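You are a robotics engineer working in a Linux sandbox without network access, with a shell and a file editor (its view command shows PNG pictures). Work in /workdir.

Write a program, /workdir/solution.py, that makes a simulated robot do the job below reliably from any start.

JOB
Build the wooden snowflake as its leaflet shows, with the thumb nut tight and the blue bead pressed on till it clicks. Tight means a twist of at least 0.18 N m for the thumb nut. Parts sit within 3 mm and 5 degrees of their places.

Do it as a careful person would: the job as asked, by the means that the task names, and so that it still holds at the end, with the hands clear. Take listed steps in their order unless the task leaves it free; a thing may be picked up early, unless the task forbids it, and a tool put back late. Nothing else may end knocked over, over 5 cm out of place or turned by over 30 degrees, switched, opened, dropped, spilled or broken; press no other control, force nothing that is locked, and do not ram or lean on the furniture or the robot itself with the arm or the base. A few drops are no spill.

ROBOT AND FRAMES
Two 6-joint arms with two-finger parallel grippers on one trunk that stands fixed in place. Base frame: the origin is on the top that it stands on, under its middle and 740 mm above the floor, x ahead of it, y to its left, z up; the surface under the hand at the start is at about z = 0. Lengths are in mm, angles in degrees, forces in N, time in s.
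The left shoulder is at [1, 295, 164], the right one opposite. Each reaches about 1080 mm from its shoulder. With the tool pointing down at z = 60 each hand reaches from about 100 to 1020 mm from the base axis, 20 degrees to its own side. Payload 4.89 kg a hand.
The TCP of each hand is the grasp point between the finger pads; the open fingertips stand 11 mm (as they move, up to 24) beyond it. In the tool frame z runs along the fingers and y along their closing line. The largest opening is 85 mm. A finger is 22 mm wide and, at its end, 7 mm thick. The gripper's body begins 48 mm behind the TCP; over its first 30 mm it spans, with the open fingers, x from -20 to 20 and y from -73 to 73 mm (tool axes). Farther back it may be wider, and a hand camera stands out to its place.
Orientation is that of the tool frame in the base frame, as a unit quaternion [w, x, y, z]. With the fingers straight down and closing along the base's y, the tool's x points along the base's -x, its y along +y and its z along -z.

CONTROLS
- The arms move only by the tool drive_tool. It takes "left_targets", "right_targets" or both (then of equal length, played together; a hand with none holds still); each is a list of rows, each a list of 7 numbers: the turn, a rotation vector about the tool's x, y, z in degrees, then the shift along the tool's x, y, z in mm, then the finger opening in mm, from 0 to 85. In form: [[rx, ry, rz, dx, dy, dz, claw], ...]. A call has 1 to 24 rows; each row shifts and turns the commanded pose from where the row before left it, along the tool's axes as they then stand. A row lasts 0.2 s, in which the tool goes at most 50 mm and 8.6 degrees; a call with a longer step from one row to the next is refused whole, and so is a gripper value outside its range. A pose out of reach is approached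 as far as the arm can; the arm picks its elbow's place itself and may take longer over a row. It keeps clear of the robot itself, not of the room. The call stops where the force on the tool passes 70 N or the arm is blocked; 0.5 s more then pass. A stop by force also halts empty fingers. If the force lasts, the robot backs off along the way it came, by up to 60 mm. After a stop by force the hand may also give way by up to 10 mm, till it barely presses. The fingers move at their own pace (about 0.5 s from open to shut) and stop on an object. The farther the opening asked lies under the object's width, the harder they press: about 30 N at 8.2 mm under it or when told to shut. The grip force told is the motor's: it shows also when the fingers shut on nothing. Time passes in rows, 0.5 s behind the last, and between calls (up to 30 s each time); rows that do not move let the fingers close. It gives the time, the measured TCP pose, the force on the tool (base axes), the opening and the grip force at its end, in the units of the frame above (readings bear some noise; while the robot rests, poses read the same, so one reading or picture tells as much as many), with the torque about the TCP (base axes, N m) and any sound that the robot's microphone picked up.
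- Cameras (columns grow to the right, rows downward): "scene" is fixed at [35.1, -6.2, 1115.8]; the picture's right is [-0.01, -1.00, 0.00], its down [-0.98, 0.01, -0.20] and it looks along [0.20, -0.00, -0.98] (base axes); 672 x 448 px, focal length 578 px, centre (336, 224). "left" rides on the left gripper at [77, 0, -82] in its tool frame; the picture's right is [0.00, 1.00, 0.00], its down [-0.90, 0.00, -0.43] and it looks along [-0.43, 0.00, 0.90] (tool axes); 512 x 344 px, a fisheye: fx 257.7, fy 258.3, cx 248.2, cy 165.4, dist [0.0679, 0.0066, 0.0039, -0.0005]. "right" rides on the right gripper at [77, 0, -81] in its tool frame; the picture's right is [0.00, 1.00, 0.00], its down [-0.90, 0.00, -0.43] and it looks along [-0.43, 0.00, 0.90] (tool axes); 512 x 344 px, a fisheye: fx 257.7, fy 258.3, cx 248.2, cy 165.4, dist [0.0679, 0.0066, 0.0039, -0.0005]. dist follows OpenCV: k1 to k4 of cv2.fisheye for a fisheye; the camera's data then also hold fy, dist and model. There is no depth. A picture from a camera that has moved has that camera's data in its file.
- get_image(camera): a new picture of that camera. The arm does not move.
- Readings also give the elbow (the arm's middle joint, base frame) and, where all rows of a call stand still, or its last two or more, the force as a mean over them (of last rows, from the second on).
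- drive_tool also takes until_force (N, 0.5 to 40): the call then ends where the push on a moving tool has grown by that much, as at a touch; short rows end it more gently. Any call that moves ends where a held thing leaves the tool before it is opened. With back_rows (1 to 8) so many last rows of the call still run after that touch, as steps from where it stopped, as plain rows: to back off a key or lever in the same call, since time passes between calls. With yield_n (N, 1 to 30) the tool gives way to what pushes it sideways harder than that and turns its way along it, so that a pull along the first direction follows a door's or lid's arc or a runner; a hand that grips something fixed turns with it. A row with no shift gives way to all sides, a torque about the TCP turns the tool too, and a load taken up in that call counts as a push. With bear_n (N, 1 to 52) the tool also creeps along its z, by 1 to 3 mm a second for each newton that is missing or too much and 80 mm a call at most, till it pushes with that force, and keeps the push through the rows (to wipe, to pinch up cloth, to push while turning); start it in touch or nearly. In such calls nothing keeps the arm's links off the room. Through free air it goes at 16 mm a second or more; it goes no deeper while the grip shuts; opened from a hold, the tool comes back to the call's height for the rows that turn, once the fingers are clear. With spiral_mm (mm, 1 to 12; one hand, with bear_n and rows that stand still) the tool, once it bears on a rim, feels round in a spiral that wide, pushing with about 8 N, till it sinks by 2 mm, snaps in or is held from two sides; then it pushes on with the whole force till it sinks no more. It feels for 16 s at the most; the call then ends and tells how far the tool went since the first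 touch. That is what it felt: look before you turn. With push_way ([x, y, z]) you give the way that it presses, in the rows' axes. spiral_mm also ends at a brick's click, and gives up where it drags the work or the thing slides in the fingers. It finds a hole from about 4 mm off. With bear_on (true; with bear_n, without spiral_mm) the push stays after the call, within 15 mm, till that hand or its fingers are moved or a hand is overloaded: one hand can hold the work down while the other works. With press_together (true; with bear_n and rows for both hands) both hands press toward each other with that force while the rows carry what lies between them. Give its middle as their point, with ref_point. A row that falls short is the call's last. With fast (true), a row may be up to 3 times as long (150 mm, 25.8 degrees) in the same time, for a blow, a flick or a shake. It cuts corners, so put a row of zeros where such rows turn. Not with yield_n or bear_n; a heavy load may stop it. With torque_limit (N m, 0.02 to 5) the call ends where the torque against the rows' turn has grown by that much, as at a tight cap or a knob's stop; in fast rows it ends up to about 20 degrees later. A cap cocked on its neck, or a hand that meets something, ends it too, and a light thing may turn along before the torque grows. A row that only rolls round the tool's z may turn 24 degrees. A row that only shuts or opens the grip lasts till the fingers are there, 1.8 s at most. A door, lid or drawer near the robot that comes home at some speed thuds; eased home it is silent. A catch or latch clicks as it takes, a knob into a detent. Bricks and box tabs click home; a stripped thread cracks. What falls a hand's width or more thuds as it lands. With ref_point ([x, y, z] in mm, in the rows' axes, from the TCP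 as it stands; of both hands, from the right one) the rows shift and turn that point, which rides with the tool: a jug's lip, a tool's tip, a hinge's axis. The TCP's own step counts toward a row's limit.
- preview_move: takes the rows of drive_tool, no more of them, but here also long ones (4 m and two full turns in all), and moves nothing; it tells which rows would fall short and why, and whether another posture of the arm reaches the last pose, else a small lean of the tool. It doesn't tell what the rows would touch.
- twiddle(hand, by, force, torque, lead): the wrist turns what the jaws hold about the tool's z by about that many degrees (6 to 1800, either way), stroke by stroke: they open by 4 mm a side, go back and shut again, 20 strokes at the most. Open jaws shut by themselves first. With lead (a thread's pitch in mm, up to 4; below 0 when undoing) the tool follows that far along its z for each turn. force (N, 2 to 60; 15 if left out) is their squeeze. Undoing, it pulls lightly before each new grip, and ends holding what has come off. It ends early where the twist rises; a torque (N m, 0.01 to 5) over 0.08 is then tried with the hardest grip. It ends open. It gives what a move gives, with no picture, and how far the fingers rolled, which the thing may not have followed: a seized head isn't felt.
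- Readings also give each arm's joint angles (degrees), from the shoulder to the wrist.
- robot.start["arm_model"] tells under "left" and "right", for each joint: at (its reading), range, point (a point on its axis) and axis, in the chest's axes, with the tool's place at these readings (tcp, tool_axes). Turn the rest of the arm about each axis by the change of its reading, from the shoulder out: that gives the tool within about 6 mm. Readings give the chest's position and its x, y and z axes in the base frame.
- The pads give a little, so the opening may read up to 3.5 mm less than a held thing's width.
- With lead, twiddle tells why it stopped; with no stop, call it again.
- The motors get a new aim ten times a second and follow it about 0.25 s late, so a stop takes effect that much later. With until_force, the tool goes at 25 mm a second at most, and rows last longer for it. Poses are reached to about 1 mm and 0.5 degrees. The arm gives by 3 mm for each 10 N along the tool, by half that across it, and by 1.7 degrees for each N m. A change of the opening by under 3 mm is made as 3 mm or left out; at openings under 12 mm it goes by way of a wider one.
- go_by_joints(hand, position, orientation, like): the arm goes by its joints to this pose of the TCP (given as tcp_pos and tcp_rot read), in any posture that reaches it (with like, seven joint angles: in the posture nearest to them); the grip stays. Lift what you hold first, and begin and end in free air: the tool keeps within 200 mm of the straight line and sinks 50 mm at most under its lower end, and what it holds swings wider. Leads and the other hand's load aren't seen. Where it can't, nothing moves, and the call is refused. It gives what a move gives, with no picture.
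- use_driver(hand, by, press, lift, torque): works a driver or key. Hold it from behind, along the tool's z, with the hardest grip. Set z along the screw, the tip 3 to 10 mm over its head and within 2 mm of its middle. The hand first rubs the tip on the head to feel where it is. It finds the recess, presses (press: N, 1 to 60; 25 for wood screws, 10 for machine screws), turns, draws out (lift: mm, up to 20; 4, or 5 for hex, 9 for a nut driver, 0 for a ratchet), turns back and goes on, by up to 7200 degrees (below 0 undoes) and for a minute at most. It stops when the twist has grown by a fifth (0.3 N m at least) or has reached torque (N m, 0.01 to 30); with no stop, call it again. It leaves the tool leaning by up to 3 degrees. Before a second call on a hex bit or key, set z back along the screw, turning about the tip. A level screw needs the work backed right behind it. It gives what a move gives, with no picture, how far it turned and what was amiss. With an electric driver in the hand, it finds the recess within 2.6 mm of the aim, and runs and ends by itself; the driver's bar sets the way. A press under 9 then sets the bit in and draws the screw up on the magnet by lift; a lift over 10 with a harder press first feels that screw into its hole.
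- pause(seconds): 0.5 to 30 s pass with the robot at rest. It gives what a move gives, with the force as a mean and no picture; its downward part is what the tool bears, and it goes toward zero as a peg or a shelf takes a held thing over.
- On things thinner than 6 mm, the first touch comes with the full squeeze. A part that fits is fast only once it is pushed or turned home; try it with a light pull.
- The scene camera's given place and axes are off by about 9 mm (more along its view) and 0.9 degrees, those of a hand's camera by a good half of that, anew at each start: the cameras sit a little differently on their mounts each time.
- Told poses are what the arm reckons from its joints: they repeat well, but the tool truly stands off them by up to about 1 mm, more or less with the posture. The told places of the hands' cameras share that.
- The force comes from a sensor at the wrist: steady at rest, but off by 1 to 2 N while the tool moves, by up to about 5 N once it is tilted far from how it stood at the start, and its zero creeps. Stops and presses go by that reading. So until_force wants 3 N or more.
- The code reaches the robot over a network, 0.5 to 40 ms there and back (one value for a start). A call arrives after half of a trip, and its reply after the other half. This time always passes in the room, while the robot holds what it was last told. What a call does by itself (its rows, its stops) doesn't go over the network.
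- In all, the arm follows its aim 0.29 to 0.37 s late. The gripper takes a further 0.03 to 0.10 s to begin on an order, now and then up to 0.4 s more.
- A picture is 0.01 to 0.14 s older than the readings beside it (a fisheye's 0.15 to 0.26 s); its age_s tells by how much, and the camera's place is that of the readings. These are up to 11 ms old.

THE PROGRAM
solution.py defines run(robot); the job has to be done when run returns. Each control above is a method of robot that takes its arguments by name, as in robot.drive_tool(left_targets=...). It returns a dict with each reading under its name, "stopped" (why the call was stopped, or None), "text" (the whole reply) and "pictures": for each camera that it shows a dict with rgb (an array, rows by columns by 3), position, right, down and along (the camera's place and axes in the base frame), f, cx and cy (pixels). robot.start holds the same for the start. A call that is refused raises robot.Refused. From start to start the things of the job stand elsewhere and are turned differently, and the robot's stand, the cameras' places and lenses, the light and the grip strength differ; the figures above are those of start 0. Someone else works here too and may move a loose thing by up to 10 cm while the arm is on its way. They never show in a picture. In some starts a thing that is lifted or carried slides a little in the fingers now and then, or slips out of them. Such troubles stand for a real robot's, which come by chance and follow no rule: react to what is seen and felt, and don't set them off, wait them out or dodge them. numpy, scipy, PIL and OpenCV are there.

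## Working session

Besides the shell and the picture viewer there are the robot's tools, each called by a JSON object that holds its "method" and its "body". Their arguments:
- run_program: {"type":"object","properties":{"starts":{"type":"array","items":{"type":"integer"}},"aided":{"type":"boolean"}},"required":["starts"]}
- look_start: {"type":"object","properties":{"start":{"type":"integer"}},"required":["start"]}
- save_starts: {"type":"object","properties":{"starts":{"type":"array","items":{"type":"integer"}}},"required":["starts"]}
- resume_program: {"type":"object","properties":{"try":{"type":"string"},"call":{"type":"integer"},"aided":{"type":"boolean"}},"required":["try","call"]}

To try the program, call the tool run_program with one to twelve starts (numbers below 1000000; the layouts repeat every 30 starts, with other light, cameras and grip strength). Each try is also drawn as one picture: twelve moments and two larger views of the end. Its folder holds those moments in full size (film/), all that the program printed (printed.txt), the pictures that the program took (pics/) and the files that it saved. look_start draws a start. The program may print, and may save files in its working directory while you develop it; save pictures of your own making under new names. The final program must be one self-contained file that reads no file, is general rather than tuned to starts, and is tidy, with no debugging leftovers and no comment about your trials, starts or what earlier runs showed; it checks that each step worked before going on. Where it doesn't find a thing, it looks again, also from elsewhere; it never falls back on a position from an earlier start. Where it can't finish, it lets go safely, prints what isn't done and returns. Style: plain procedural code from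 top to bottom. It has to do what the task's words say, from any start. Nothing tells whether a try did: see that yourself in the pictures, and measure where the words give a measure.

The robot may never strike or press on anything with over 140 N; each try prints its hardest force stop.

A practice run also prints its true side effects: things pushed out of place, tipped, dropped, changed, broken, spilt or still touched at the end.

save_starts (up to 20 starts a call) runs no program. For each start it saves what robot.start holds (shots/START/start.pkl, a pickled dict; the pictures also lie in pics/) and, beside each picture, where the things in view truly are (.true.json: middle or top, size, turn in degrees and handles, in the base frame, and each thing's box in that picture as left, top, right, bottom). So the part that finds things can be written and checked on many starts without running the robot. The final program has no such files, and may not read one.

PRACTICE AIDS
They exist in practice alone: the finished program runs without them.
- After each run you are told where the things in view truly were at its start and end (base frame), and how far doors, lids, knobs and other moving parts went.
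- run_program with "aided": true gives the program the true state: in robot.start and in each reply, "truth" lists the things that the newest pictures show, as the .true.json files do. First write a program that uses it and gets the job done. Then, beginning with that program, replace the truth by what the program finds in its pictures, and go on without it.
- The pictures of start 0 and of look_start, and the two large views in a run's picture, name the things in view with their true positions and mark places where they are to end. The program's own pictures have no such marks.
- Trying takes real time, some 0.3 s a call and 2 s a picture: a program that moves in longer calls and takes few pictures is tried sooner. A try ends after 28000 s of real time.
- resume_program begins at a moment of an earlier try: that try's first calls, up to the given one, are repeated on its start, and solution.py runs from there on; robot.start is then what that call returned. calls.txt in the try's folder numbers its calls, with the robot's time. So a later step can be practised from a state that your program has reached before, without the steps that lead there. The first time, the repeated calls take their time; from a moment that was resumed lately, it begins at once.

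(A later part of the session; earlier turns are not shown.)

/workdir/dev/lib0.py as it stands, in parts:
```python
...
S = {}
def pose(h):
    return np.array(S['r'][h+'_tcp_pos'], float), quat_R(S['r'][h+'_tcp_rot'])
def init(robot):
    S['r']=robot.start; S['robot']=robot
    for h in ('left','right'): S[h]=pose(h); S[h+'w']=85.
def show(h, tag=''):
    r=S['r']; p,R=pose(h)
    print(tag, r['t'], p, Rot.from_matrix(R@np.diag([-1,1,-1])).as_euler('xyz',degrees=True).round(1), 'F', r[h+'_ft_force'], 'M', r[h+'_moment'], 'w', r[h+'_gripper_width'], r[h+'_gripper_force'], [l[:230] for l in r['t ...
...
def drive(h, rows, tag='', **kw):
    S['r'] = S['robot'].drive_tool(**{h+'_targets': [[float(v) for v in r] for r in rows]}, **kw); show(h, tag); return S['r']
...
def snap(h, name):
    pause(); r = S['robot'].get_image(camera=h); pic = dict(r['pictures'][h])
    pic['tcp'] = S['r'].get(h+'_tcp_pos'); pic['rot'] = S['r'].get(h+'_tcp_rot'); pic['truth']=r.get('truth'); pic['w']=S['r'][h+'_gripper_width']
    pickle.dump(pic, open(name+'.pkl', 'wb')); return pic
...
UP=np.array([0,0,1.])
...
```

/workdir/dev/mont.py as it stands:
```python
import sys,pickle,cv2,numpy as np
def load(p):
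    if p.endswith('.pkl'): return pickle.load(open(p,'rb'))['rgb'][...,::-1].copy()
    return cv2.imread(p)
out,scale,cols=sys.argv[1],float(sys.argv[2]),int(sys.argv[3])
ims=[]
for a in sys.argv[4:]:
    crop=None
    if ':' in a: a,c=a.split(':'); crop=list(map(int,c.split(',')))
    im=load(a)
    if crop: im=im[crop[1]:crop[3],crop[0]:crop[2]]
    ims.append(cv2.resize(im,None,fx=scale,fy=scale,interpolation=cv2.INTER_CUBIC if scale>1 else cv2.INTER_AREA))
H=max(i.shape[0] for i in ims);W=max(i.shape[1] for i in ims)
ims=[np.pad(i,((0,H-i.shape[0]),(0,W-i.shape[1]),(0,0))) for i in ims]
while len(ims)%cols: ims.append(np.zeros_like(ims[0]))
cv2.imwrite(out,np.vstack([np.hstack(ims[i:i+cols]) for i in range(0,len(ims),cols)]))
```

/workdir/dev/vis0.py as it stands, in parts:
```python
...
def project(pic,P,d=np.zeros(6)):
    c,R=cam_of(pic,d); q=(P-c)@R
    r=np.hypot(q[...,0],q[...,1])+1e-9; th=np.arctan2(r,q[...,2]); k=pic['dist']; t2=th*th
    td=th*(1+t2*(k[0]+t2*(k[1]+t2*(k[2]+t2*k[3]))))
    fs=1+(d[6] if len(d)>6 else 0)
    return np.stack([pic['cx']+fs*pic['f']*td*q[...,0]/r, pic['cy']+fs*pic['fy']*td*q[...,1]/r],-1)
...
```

View /tmp/m.png

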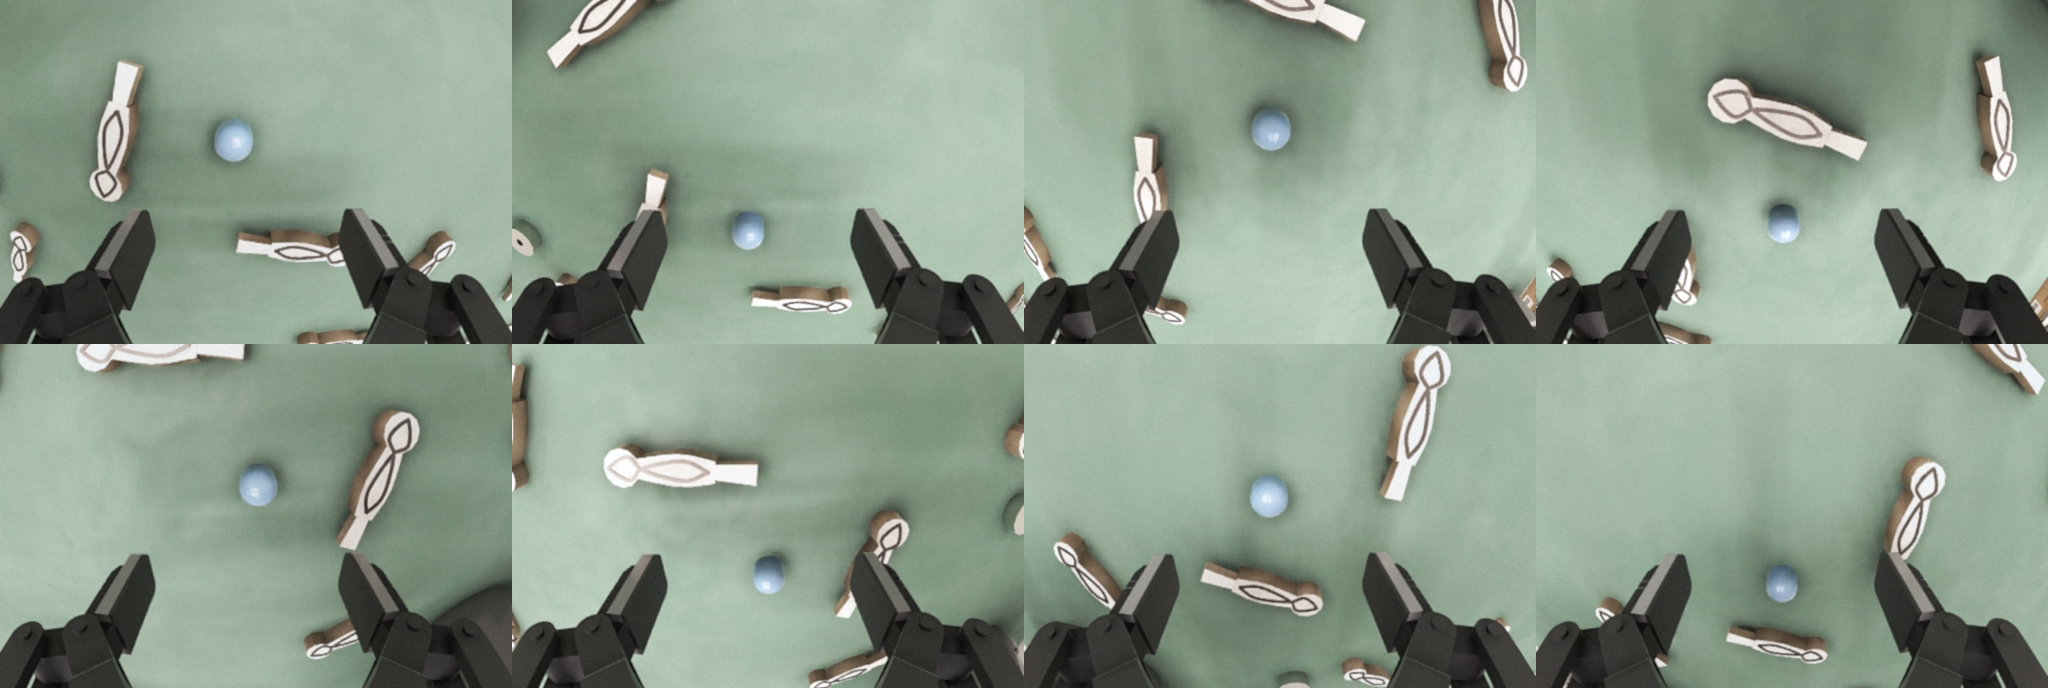

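```bash
cd /workdir; cat > dev/e8.py <<'E'
def hubyaw():
    t=S['robot'].get_image(camera='left')['truth']
    return [(x['centre'],x['yaw']) for x in t if 'hub' in x['name']]
def yawof(h):
    R=pose(h)[1]; return np.degrees(np.arctan2(-R[1,0],-R[0,0]))
def run(robot):
    init(robot); h='left'; Z=UP; hub=np.array([203.8,95.3,0])
    drive(h,[[0,0,0,0,0,0,37]]*2)
    drive(h,[[0,0,-21,0,0,0,37]]*8); print(S['r']['left_joint angles'][-1],hubyaw())
    for k in range(10):
        dz=pose(h)[0][2]-(61 if k<2 else 57.5)
        drive(h,[[0,0,0,0,0,dz,37]]+[[0,0,0,0,0,0,18]]*2,'regrip')
        for i in range(3):
            drive(h,[[0,0,20,0,0,0,18]]*5,'bear',torque_limit=0.22,bear_n=20)
            if S['r']['stopped']: break
        print(S['r']['left_joint angles'][-1],hubyaw())
        snap(h,f'n{k}'); show(h,'rest')
        if S['r']['stopped'] or i<2: break
        drive(h,[[0,0,0,0,0,-4,18]]+[[0,0,0,0,0,0,37]]*2); drive(h,[[0,0,-20,0,0,0,37]]*15)
E
cat dev/lib0.py dev/e8.py > solution.py
```

```text
(no output)
```

{"method": "resume_program", "body": {"try": "runs/009_start0", "call": 135, "aided": true}}

```text
start 0: the program ran to its end; ended at 162 s after 26 calls; force stops 0; side effects: flake rosette is still touched; picture: runs/011_start0/film.png
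truly, at the start (base frame, mm): snowflake hub middle [204.0, 95.0, 25.0], turned 72.0 degrees; long snowflake arm middle [285.0, 280.0, 6.0], turned 3.0 degrees; short snowflake arm middle [126.0, -282.0, 6.0], turned 117.0 degrees; long snowflake arm middle [378.0, 181.0, 6.0], turned 25.0 degrees; short snowflake arm middle [439.0, -131.0, 6.0], turned -92.0 degrees; long snowflake arm middle [306.0, 422.0, 6.0], turned -63.0 degrees; short snowflake arm middle [241.0, -280.0, 6.0], turned -22.0 degrees; long snowflake arm middle [157.0, 316.0, 6.0], turned 109.0 degrees; short snowflake arm middle [339.0, -398.0, 6.0], turned 145.0 degrees; long snowflake arm middle [429.0, 273.0, 6.0], turned -7.0 degrees; short snowflake arm middle [348.0, -84.0, 6.0], turned 153.0 degrees; long snowflake arm middle [432.0, 337.0, 6.0], turned 5.0 degrees; short snowflake arm middle [394.0, 92.0, 6.0], turned 179.0 degrees; long snowflake arm middle [521.0, 399.0, 6.0], turned 1.0 degrees; short snowflake arm middle [312.0, -183.0, 6.0], turned 80.0 degrees; long snowflake arm middle [514.0, 476.0, 6.0], turned 16.0 degrees
truly, at the end (base frame, mm): snowflake hub middle [162.0, 113.0, 25.0], turned 65.0 degrees; long snowflake arm middle [285.0, 280.0, 6.0], turned 3.0 degrees; short snowflake arm middle [126.0, -282.0, 6.0], turned 117.0 degrees; long snowflake arm middle [378.0, 181.0, 6.0], turned 25.0 degrees; short snowflake arm middle [439.0, -131.0, 6.0], turned -92.0 degrees; long snowflake arm middle [306.0, 422.0, 6.0], turned -63.0 degrees; short snowflake arm middle [241.0, -280.0, 6.0], turned -22.0 degrees; long snowflake arm middle [157.0, 316.0, 6.0], turned 109.0 degrees; short snowflake arm middle [339.0, -398.0, 6.0], turned 145.0 degrees; long snowflake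 arm middle [429.0, 273.0, 6.0], turned -7.0 degrees; short snowflake arm middle [348.0, -84.0, 6.0], turned 153.0 degrees; long snowflake arm middle [432.0, 337.0, 6.0], turned 5.0 degrees; short snowflake arm middle [394.0, 92.0, 6.0], turned 179.0 degrees; long snowflake arm middle [521.0, 399.0, 6.0], turned 1.0 degrees; short snowflake arm middle [312.0, -183.0, 6.0], turned 80.0 degrees; long snowflake arm middle [514.0, 476.0, 6.0], turned 16.0 degrees
 128.4 [203.8  95.6  59.5] [  0.1   0.2 -60.1] F [0.6, -0.3, 0.4] M [0.04, 0.08, 0.01] w 37.3 0.0 []
 130.7 [203.8  95.6  59.2] [  0.3  -0.1 107.8] F [0.3, -0.4, 0.5] M [0.08, 0.02, 0.01] w 37.3 0.1 []
151.6 [([204.0, 96.0, 25.0], 72.0)]
regrip 132.2 [203.8  95.6  60.7] [  0.2  -0.  107.8] F [0.2, -0.6, 0.3] M [0.09, 0.02, 0.0] w 27.7 25.5 []
bear 134.6 [204.1  95.   55.9] [0.  0.  7.9] F [-4.5, 1.1, 19.7] M [0.11, 0.07, 0.03] w 26.1 26.6 []
bear 136.2 [204.6  95.   55.6] [  0.1  -0.1 -91.6] F [-1.0, 1.3, 19.0] M [0.14, 0.16, 0.04] w 26.1 27.0 []
bear 137.9 [205.1  94.5  55.4] [ -0.    0.2 168.2] F [-1.7, 1.3, 18.5] M [-0.03, 0.14, 0.06] w 26.1 26.0 []
-147.9 [([204.0, 95.0, 25.0], 71.0)]
rest 138.9 [205.1  94.5  55.4] [ -0.    0.2 168.1] F [-1.3, 1.4, 18.6] M [-0.05, 0.17, 0.04] w 26.1 26.6 []
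 140.4 [204.1  95.7  52.3] [ -0.    0.2 168. ] F [0.7, -0.2, -0.2] M [0.03, 0.1, 0.01] w 37.3 0.1 []
 144.1 [204.3  95.6  52.2] [  0.2   0.1 107.8] F [0.3, -0.5, 0.1] M [0.06, 0.05, 0.01] w 37.3 0.1 []
regrip 145.6 [203.8  95.6  60.6] [  0.1  -0.3 107.7] F [0.0, -0.2, -0.6] M [0.03, 0.0, -0.02] w 27.7 25.3 []
bear 147.9 [204.7  94.3  53.1] [-0.2  0.   7.6] F [-0.1, 0.7, 14.1] M [-0.18, 0.18, 0.03] w 25.7 26.8 []
bear 149.6 [204.2  93.5  52.7] [  0.1  -0.2 -92.1] F [-2.2, -0.9, 21.0] M [-0.1, 0.15, 0.05] w 25.7 26.5 []
bear 151.4 [204.   94.3  52.4] [  0.1  -0.1 167.7] F [-4.4, 1.5, 19.8] M [0.1, 0.12, 0.04] w 25.7 26.4 []
-148.4 [([204.0, 95.0, 25.0], 63.0)]
rest 152.4 [204.1  94.3  52.4] [  0.1  -0.1 167.6] F [-4.1, 1.5, 19.7] M [0.08, 0.08, 0.04] w 25.7 26.4 []
 153.9 [204.3  95.4  49.9] [  0.2  -0.1 168.2] F [-0.1, -0.1, 2.6] M [-0.05, 0.02, 0.0] w 37.0 0.1 []
 157.7 [203.9  95.5  49.5] [  0.1  -0.1 108. ] F [-0.3, -0.1, 0.4] M [0.02, -0.04, 0.0] w 37.0 0.1 []
regrip 159.2 [203.8  95.3  57.4] [  0.1  -0.1 108. ] F [0.8, -0.1, -0.3] M [0.04, 0.1, 0.0] w 18.2 0.1 []
bear 160.9 [204.   94.1  40.6] [ 0.   0.  25.8] F [0.9, -0.3, 0.0] M [0.04, 0.1, 0.02] w 18.2 0.1 ['stopped in row 5 (left hand): the torque grew by the amount asked; the commanded pose is now the measured one']
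69.9 [([162.0, 113.0, 25.0], 65.0)]
rest 161.9 [203.9  94.1  40.6] [ 0.   0.  26.7] F [-0.2, -0.5, 0.0] M [0.08, -0.01, 0.0] w 18.2 0.1 []
```

View /workdir/runs/011_start0/film.png

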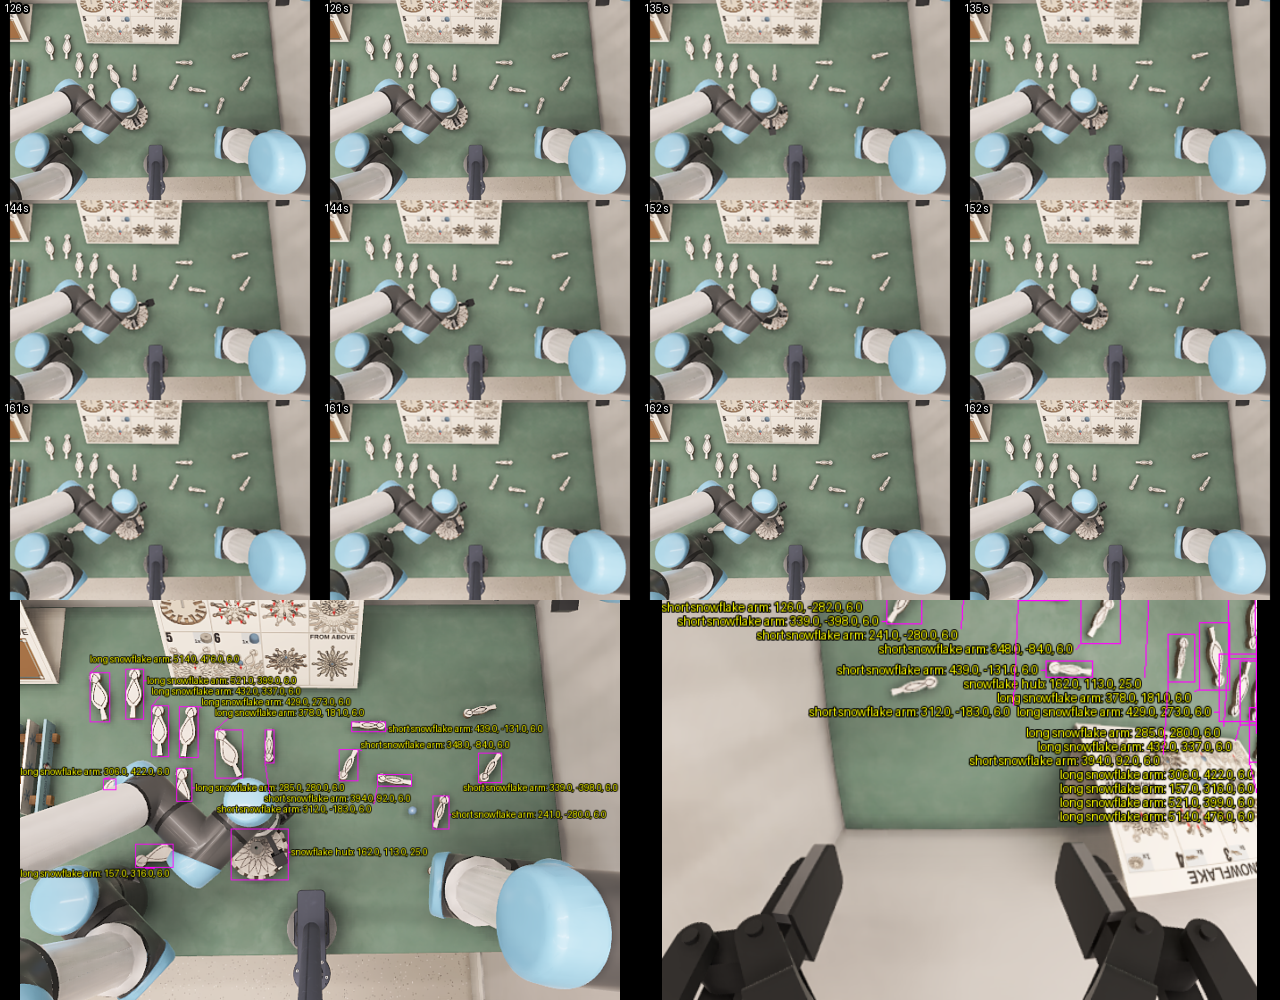

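```bash
cd /workdir; python dev/mont.py /tmp/m.png 1.3 3 runs/011_start0/n{0,1,2}.pkl; ls runs/011_start0 runs/011_start0/pics
```

```text
runs/011_start0:
calls.txt
film
film.png
n0.pkl
n1.pkl
n2.pkl
pics
printed.txt
solution.py

runs/011_start0/pics:
162_left.json
162_left.png
168_left.json
168_left.png
170_left.json
170_left.png
178_left.json
178_left.png
181_left.json
181_left.png
187_left.json
187_left.png
189_left.json
189_left.png
```

View /tmp/m.png

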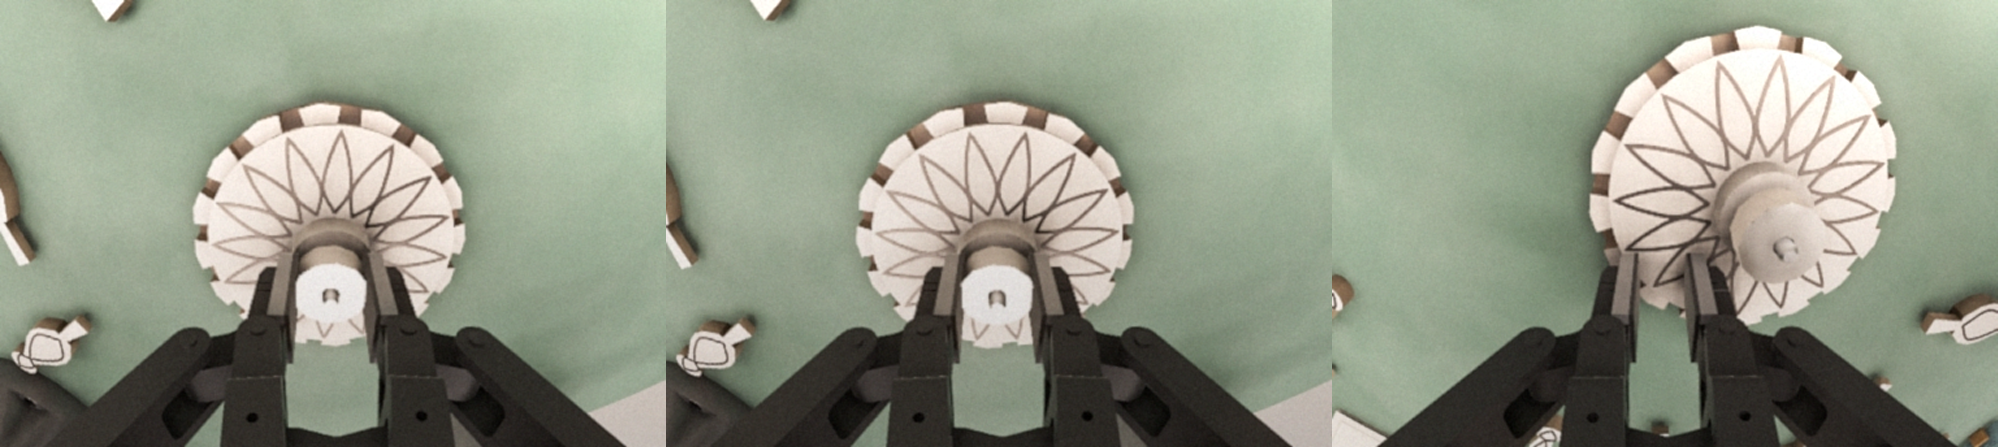

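```bash
cd /workdir; python dev/mont.py /tmp/m.png 0.5 8 $(for i in $(seq 0 23); do echo shots/$i/pics/*_left.png shots/$i/pics/*_right.png; done); python - <<'E'
import pickle
for i in range(30):
    s=pickle.load(open(f'shots/{i}/start.pkl','rb'))
    print(i,[round(v) for v in s['left_tcp_pos']],[round(v) for v in s['right_tcp_pos']],[round(v) for v in s['right_joint angles']],[round(v) for v in s['pictures']['scene']['position']])
E
```

```text
0 [560, 34, 340] [334, -338, 258] [-11, -34, 0, 127, 92, 90, -11] [35, -6, 1116]
1 [470, -65, 278] [352, -542, 324] [-48, -29, 0, 114, 86, 90, -48] [39, -155, 1160]
2 [473, -44, 244] [374, -417, 319] [-25, -29, 0, 115, 86, 90, -25] [-33, -201, 1126]
3 [560, 28, 342] [435, -354, 326] [-11, -19, 0, 108, 90, 90, -11] [-22, 799, 668]
4 [536, 166, 285] [500, -255, 329] [4, -6, 0, 98, 92, 90, 4] [-92, 16, 833]
5 [558, 64, 324] [424, -368, 256] [-13, -20, 0, 120, 100, 90, -13] [-26, 804, 708]
6 [474, -27, 269] [392, -402, 244] [-21, -26, 0, 125, 99, 90, -21] [57, -20, 1168]
7 [559, -54, 313] [404, -492, 342] [-34, -23, 0, 109, 86, 90, -34] [86, -46, 1154]
8 [597, -5, 290] [373, -418, 297] [-25, -30, 0, 119, 89, 90, -25] [47, 818, 704]
9 [473, -47, 262] [447, -555, 283] [-38, -14, 0, 111, 98, 90, -38] [-31, -193, 1152]
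10 [386, -41, 302] [351, -888, 286] [-72, 6, 0, 92, 99, 90, -72] [-150, 150, 801]
11 [553, -93, 250] [383, -567, 318] [-47, -23, 0, 112, 90, 90, -47] [50, -269, 1152]
12 [466, -90, 259] [380, -412, 262] [-23, -28, 0, 123, 95, 90, -24] [90, 67, 1111]
13 [467, -88, 256] [154, -669, 262] [-100, -38, 0, 127, 89, 90, -100] [-42, 721, 444]
14 [560, -21, 316] [446, -430, 325] [-22, -18, 0, 108, 90, 90, -22] [-92, -5, 832]
15 [588, 137, 282] [612, -341, 340] [-6, 7, 0, 84, 91, 90, -6] [31, -101, 1149]
16 [561, 9, 338] [429, -449, 301] [-26, -20, 0, 113, 93, 90, -26] [105, -107, 1127]
17 [474, -26, 271] [172, -686, 241] [-95, -34, 0, 129, 95, 90, -95] [69, 630, 671]
18 [561, 1, 337] [336, -336, 341] [-11, -33, 0, 114, 81, 90, -11] [73, -37, 1136]
19 [560, -43, 316] [415, -444, 296] [-26, -22, 0, 115, 93, 90, -26] [-95, -42, 1092]
20 [561, 27, 344] [441, -346, 305] [-9, -17, 0, 111, 93, 90, -9] [73, -215, 1122]
21 [559, 49, 322] [379, -412, 281] [-24, -28, 0, 121, 92, 90, -24] [-22, 796, 669]
22 [560, 27, 318] [361, -430, 315] [-29, -31, 0, 117, 85, 90, -28] [36, -172, 1180]
23 [471, -59, 245] [359, -431, 335] [-29, -31, 0, 114, 83, 90, -29] [46, 840, 690]
24 [384, -59, 334] [165, -678, 324] [-97, -35, 0, 117, 82, 90, -97] [13, 708, 508]
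25 [561, 10, 327] [404, -449, 344] [-28, -24, 0, 109, 85, 90, -28] [-410, 1350, 1037]
26 [475, 1, 258] [351, -438, 256] [-31, -33, 0, 126, 93, 90, -31] [-702, 1573, 1486]
27 [384, -59, 283] [416, -446, 302] [-26, -22, 0, 114, 92, 90, -26] [59, 758, 844]
28 [468, -80, 334] [348, -440, 329] [-32, -33, 0, 116, 83, 90, -32] [2, 768, 762]
29 [561, -27, 312] [397, -397, 300] [-20, -26, 0, 116, 91, 90, -20] [58, -148, 1100]
```

View /tmp/m.png

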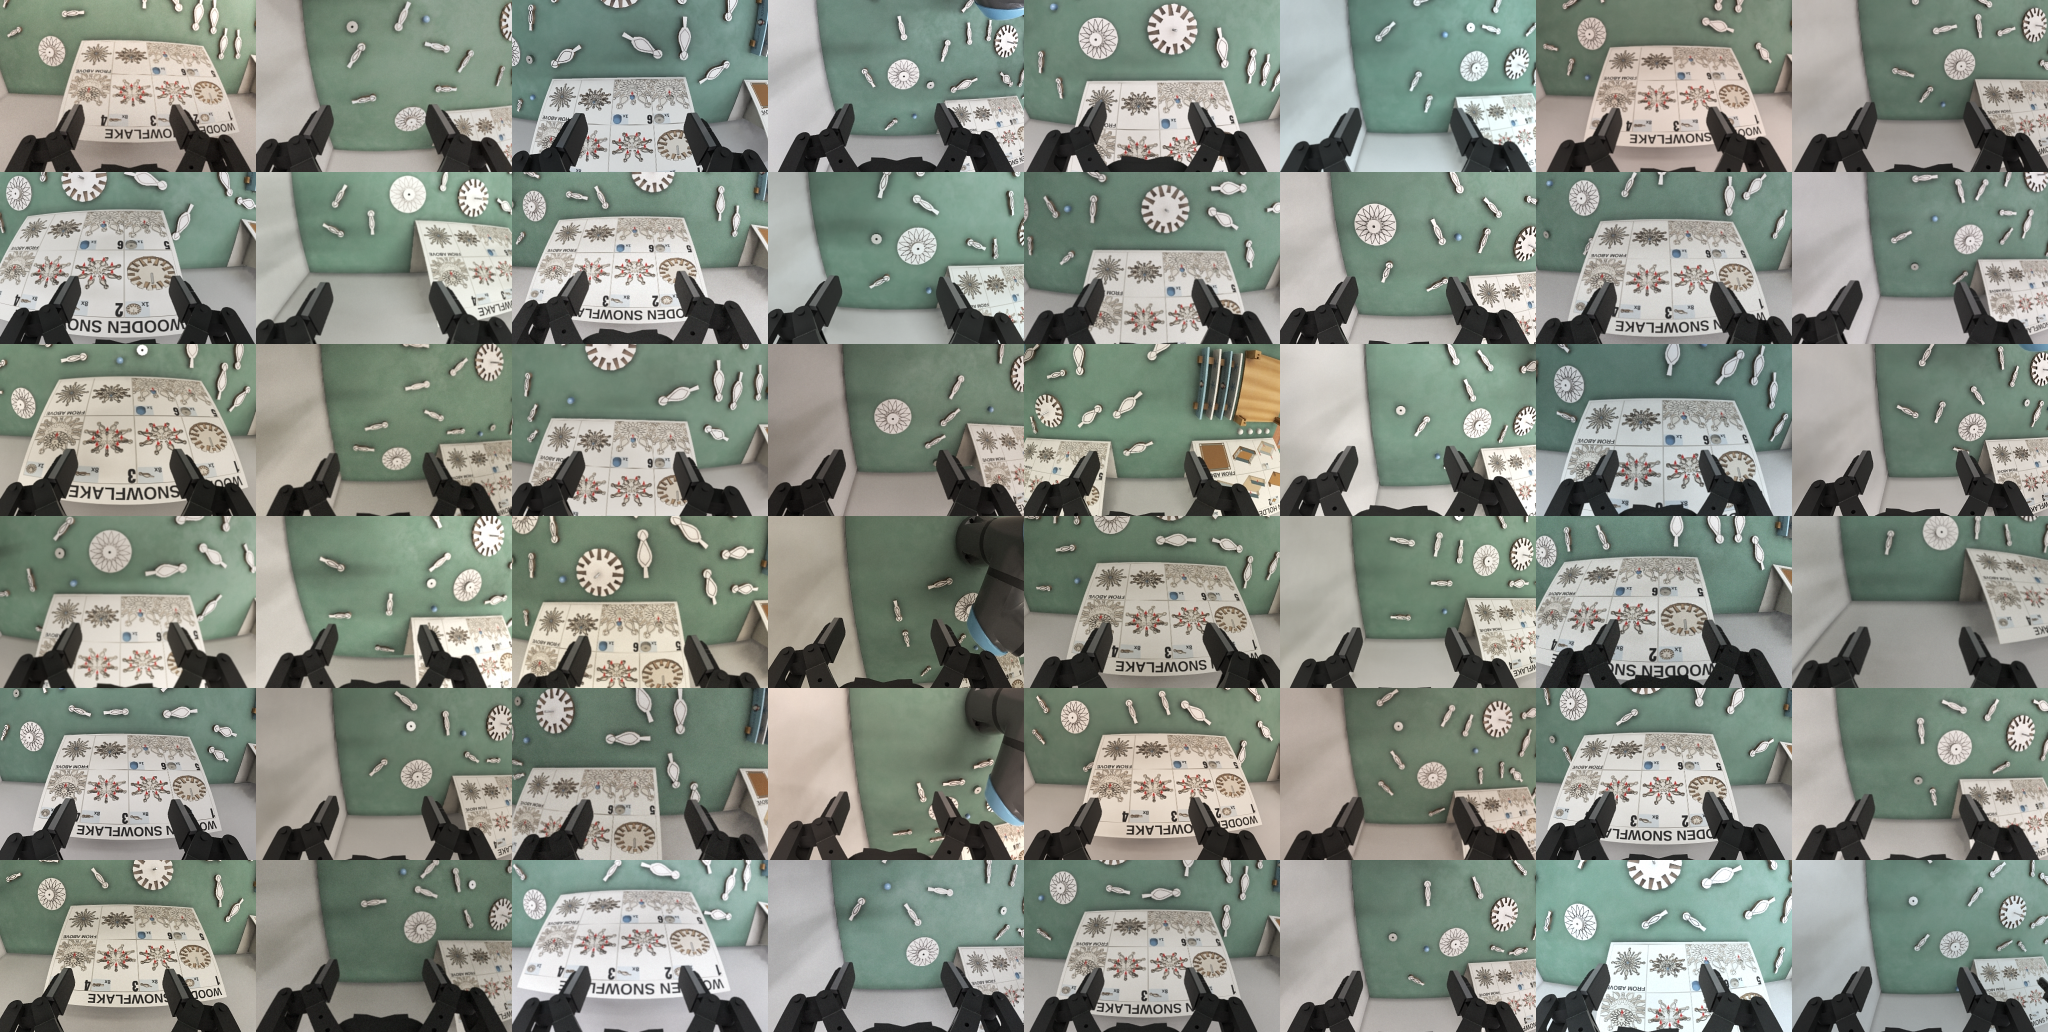

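```bash
cd /workdir; cat > dev/c1.py <<'E'
import sys,glob; sys.path.insert(0,'/workdir/dev')
from vis0 import *
np.set_printoptions(precision=2,suppress=True,linewidth=170)
def chroma(rgb):
    L=np.log(cv2.GaussianBlur(rgb.astype(np.float32),(0,0),1.0)+6)
    return np.stack([L[...,1]-(L[...,0]+L[...,2])/2, L[...,2]-L[...,0]],-1), L.mean(2)
def est(rgb):
    c,l=chroma(rgb); ok=(l>np.log(60))&(rgb.max(2)<250); g=c[ok]
    lo,hi=np.percentile(g[:,0],[10,90])
    for i in range(5):
        t=(lo+hi)/2; m=g[:,0]>t; lo,hi=np.median(g[~m,0]),np.median(g[m,0])
    return np.median(g[~m],0),np.median(g[m],0),g[m].std(0),m.mean()
if __name__=='__main__':
    for i in range(0,30,2):
        s=load(f'/workdir/shots/{i}/start.pkl')
        print(i,*[np.r_[est(s['pictures'][k]['rgb'])[:3]] for k in ('left','right','scene')])
    for f in ['h0','h5','h9','h12','l0','l5','s3','c1','b1','n1']:
        p=load(f'/workdir/runs/005_start0/{f}.pkl'); print(f,est(p['rgb']))
E
python dev/c1.py; python dev/mont.py /tmp/m.png 0.45 6 $(for i in 3 4 8 10 13 17 23 24 25 26 27 28; do echo shots/$i/pics/*_scene.png; done)
```

```text
0 [-0.   -0.13  0.14 -0.05  0.02  0.02] [ 0.   -0.06  0.14  0.01  0.02  0.02] [ 0.02 -0.12  0.16 -0.03  0.02  0.08]
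2 [-0.   -0.05  0.14  0.08  0.01  0.02] [0.03 0.07 0.17 0.18 0.01 0.01] [-0.   -0.01  0.14  0.1   0.02  0.11]
4 [ 0.01 -0.03  0.15  0.09  0.02  0.04] [ 0.03 -0.04  0.17  0.07  0.02  0.02] [-0.   -0.11  0.14  0.    0.03  0.17]
6 [ 0.   -0.04  0.15  0.08  0.01  0.02] [ 0.   -0.04  0.15  0.06  0.01  0.02] [-0.01 -0.04  0.13  0.05  0.02  0.12]
8 [ 0.02 -0.11  0.16 -0.    0.02  0.02] [ 0.02 -0.12  0.17 -0.03  0.01  0.01] [ 0.02 -0.11  0.17  0.01  0.02  0.07]
10 [ 0.03 -0.1   0.18  0.03  0.02  0.15] [ 0.01 -0.05  0.15  0.07  0.01  0.02] [0.02 0.09 0.18 0.22 0.02 0.12]
12 [ 0.01 -0.09  0.16  0.01  0.02  0.02] [ 0.01 -0.09  0.16  0.01  0.01  0.02] [ 0.01 -0.03  0.16  0.07  0.02  0.11]
14 [ 0.02 -0.1   0.17  0.    0.01  0.02] [ 0.02 -0.06  0.17  0.03  0.01  0.02] [ 0.01 -0.09  0.16  0.02  0.03  0.23]
16 [ 0.   -0.04  0.14  0.08  0.01  0.02] [ 0.01 -0.1   0.16  0.    0.01  0.01] [ 0.   -0.04  0.14  0.07  0.02  0.13]
18 [ 0.   -0.15  0.14 -0.04  0.01  0.02] [-0.   -0.13  0.14 -0.04  0.01  0.02] [ 0.   -0.09  0.15  0.02  0.02  0.13]
20 [ 0.02 -0.11  0.17  0.01  0.01  0.02] [ 0.02 -0.09  0.16  0.02  0.01  0.01] [ 0.02 -0.11  0.16  0.    0.02  0.13]
22 [ 0.01 -0.05  0.15  0.08  0.01  0.02] [-0.   -0.05  0.14  0.06  0.01  0.02] [-0.   -0.07  0.14  0.04  0.03  0.14]
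24 [ 0.02 -0.11  0.16 -0.01  0.02  0.06] [ 0.02 -0.06  0.16  0.04  0.02  0.08] [ 0.02 -0.14  0.17 -0.04  0.02  0.04]
26 [ 0.01 -0.15  0.16 -0.03  0.01  0.02] [ 0.01 -0.12  0.15 -0.01  0.01  0.01] [ 0.   -0.13  0.15 -0.01  0.03  0.25]
28 [ 0.01 -0.05  0.15  0.04  0.02  0.02] [-0.01 -0.07  0.13  0.01  0.02  0.02] [-0.01 -0.15  0.13 -0.05  0.02  0.05]
h0 (array([-0.  , -0.12], dtype=float32), array([ 0.13, -0.05], dtype=float32), array([0.01, 0.02], dtype=float32), np.float64(0.7868916252049921))
h5 (array([-0.  , -0.13], dtype=float32), array([ 0.11, -0.05], dtype=float32), array([0.01, 0.02], dtype=float32), np.float64(0.8171295038313136))
h9 (array([-0.  , -0.12], dtype=float32), array([ 0.12, -0.05], dtype=float32), array([0.01, 0.02], dtype=float32), np.float64(0.8264215416331314))
h12 (array([-0.  , -0.12], dtype=float32), array([ 0.12, -0.05], dtype=float32), array([0.02, 0.04], dtype=float32), np.float64(0.6304654442877292))
l0 (array([ 0.  , -0.13], dtype=float32), array([ 0.13, -0.06], dtype=float32), array([0.02, 0.02], dtype=float32), np.float64(0.8664223645798437))
l5 (array([-0.  , -0.14], dtype=float32), array([ 0.13, -0.06], dtype=float32), array([0.02, 0.02], dtype=float32), np.float64(0.8458732955363447))
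s3 (array([ 0.  , -0.14], dtype=float32), array([ 0.14, -0.06], dtype=float32), array([0.01, 0.02], dtype=float32), np.float64(0.7976194576275857))
c1 (array([ 0.  , -0.08], dtype=float32), array([0.12, 0.01], dtype=float32), array([0.02, 0.02], dtype=float32), np.float64(0.7753724559854047))
b1 (array([0.11, 0.02], dtype=float32), array([0.15, 0.01], dtype=float32), array([0.01, 0.01], dtype=float32), np.float64(0.3597203948394016))
n1 (array([0.11, 0.01], dtype=float32), array([0.14, 0.  ], dtype=float32), array([0.01, 0.01], dtype=float32), np.float64(0.5569045097346984))
```

View /tmp/m.png

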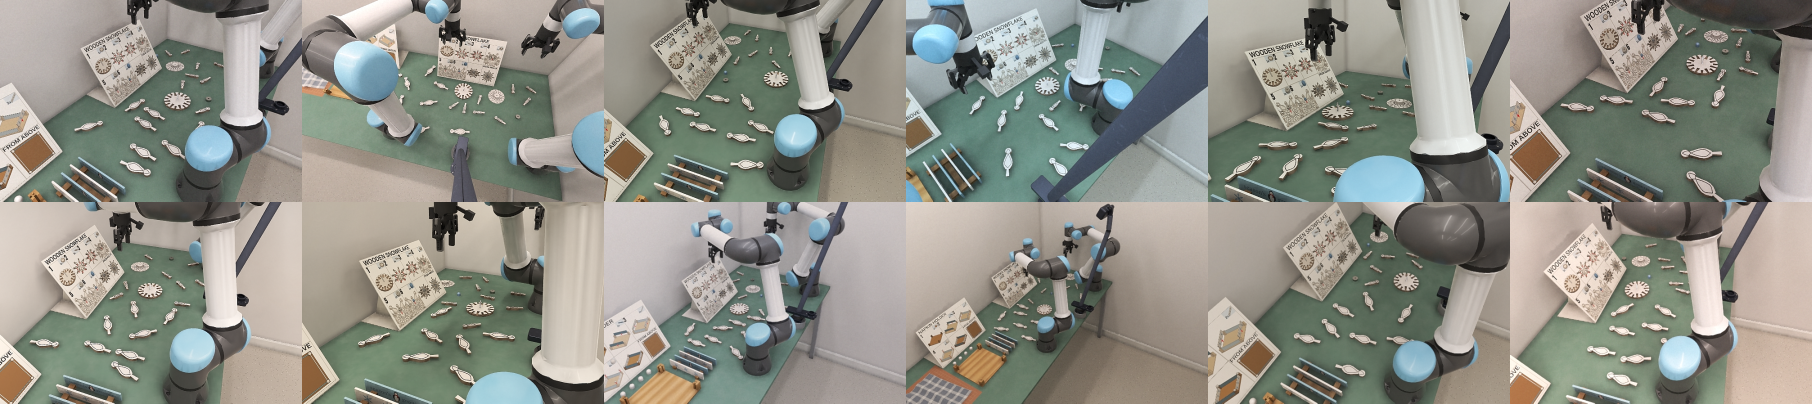

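```bash
cd /workdir; cat > /tmp/a.py <<'E'
import sys; sys.path.insert(0,'dev')
from vis0 import *
d=np.array([-2.61,1.02,-4.76,-0.17,-0.04,-0.14]); ims=[]
for w in (85,60,40,25,15,0):
    p=load(f'runs/005_start0/w{w}.pkl'); im=p['rgb'][...,::-1].copy()
    im=(255*(im/255.)**0.6).astype(np.uint8)
    R=Rot.from_quat(np.roll(p['rot'],-1)).as_matrix(); t=np.array(p['tcp']); w=p['w']
    tip=-33+np.sqrt(57.5**2-(w/2-5.5)**2)
    for s in (-1,1):
        for (y0,y1,z0,z1,x) in ((w/2-1,w/2+9,tip-38,tip+1,12),(w/2-1,w/2+24,tip-58,tip-22,15),(5,w/2+34,-75,tip-45,21)):
            P=np.array([[a,s*b,c] for a in (-x,x) for b in (y0,y1) for c in (z0,z1)])
            uv=project(p,t+P@R.T,d)
            cv2.polylines(im,[cv2.convexHull(np.round(uv).astype(np.int32))],True,(0,0,255),1)
    ims.append(im)
cv2.imwrite('/tmp/m.png',np.vstack([np.hstack(ims[:3]),np.hstack(ims[3:])]))
E
python /tmp/a.py; python -c "
import pickle;s=pickle.load(open('shots/0/start.pkl','rb'));print(s.keys());print({k:v for k,v in s['pictures']['left'].items() if k!='rgb'})"
```

```text
dict_keys(['stopped', 'text', 't', 'left_tcp_pos', 'left_tcp_rot', 'left_ft_force', 'left_moment', 'left_gripper_width', 'left_gripper_force', 'left_joint angles', 'left_elbow', 'right_tcp_pos', 'right_tcp_rot', 'right_ft_force', 'right_moment', 'right_gripper_width', 'right_gripper_force', 'right_joint angles', 'right_elbow', 'chest position', 'chest axes', 'pictures', 'arm_model'])
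{'position': array([482.8,  34.7, 420.9]), 'right': array([-2.e-04,  1.e+00,  9.e-04]), 'down': array([ 9.027e-01, -2.000e-04,  4.303e-01]), 'along': array([ 4.303e-01,  9.000e-04, -9.027e-01]), 'f': 257.7, 'cx': 248.2, 'cy': 165.4, 'fy': 258.3, 'dist': array([ 0.0679,  0.0066,  0.0039, -0.0005]), 'model': 'fisheye', 'age_s': 0.241}Traceback (most recent call last):
  File "/tmp/a.py", line 7, in <module>
    R=Rot.from_quat(np.roll(p['rot'],-1)).as_matrix(); t=np.array(p['tcp']); w=p['w']
                                                                               ~^^^^^
KeyError: 'w'
```

View /tmp/m.png

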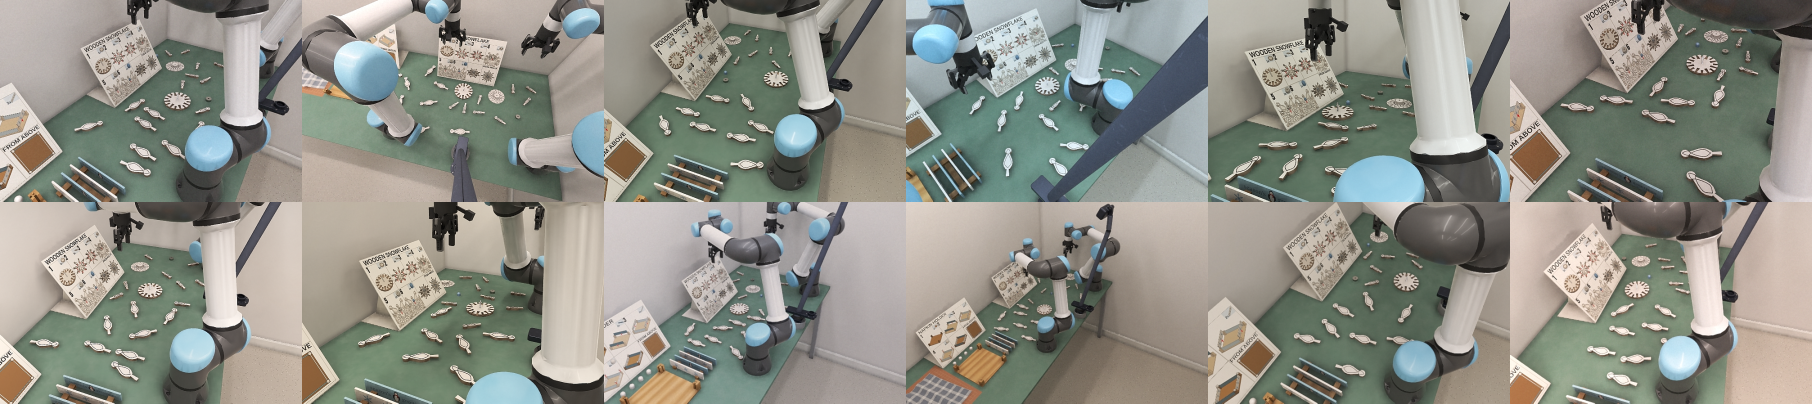

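```bash
cd /workdir; sed -i "s/; w=p\['w'\]//" /tmp/a.py; python /tmp/a.py
```

```text
(no output)
```

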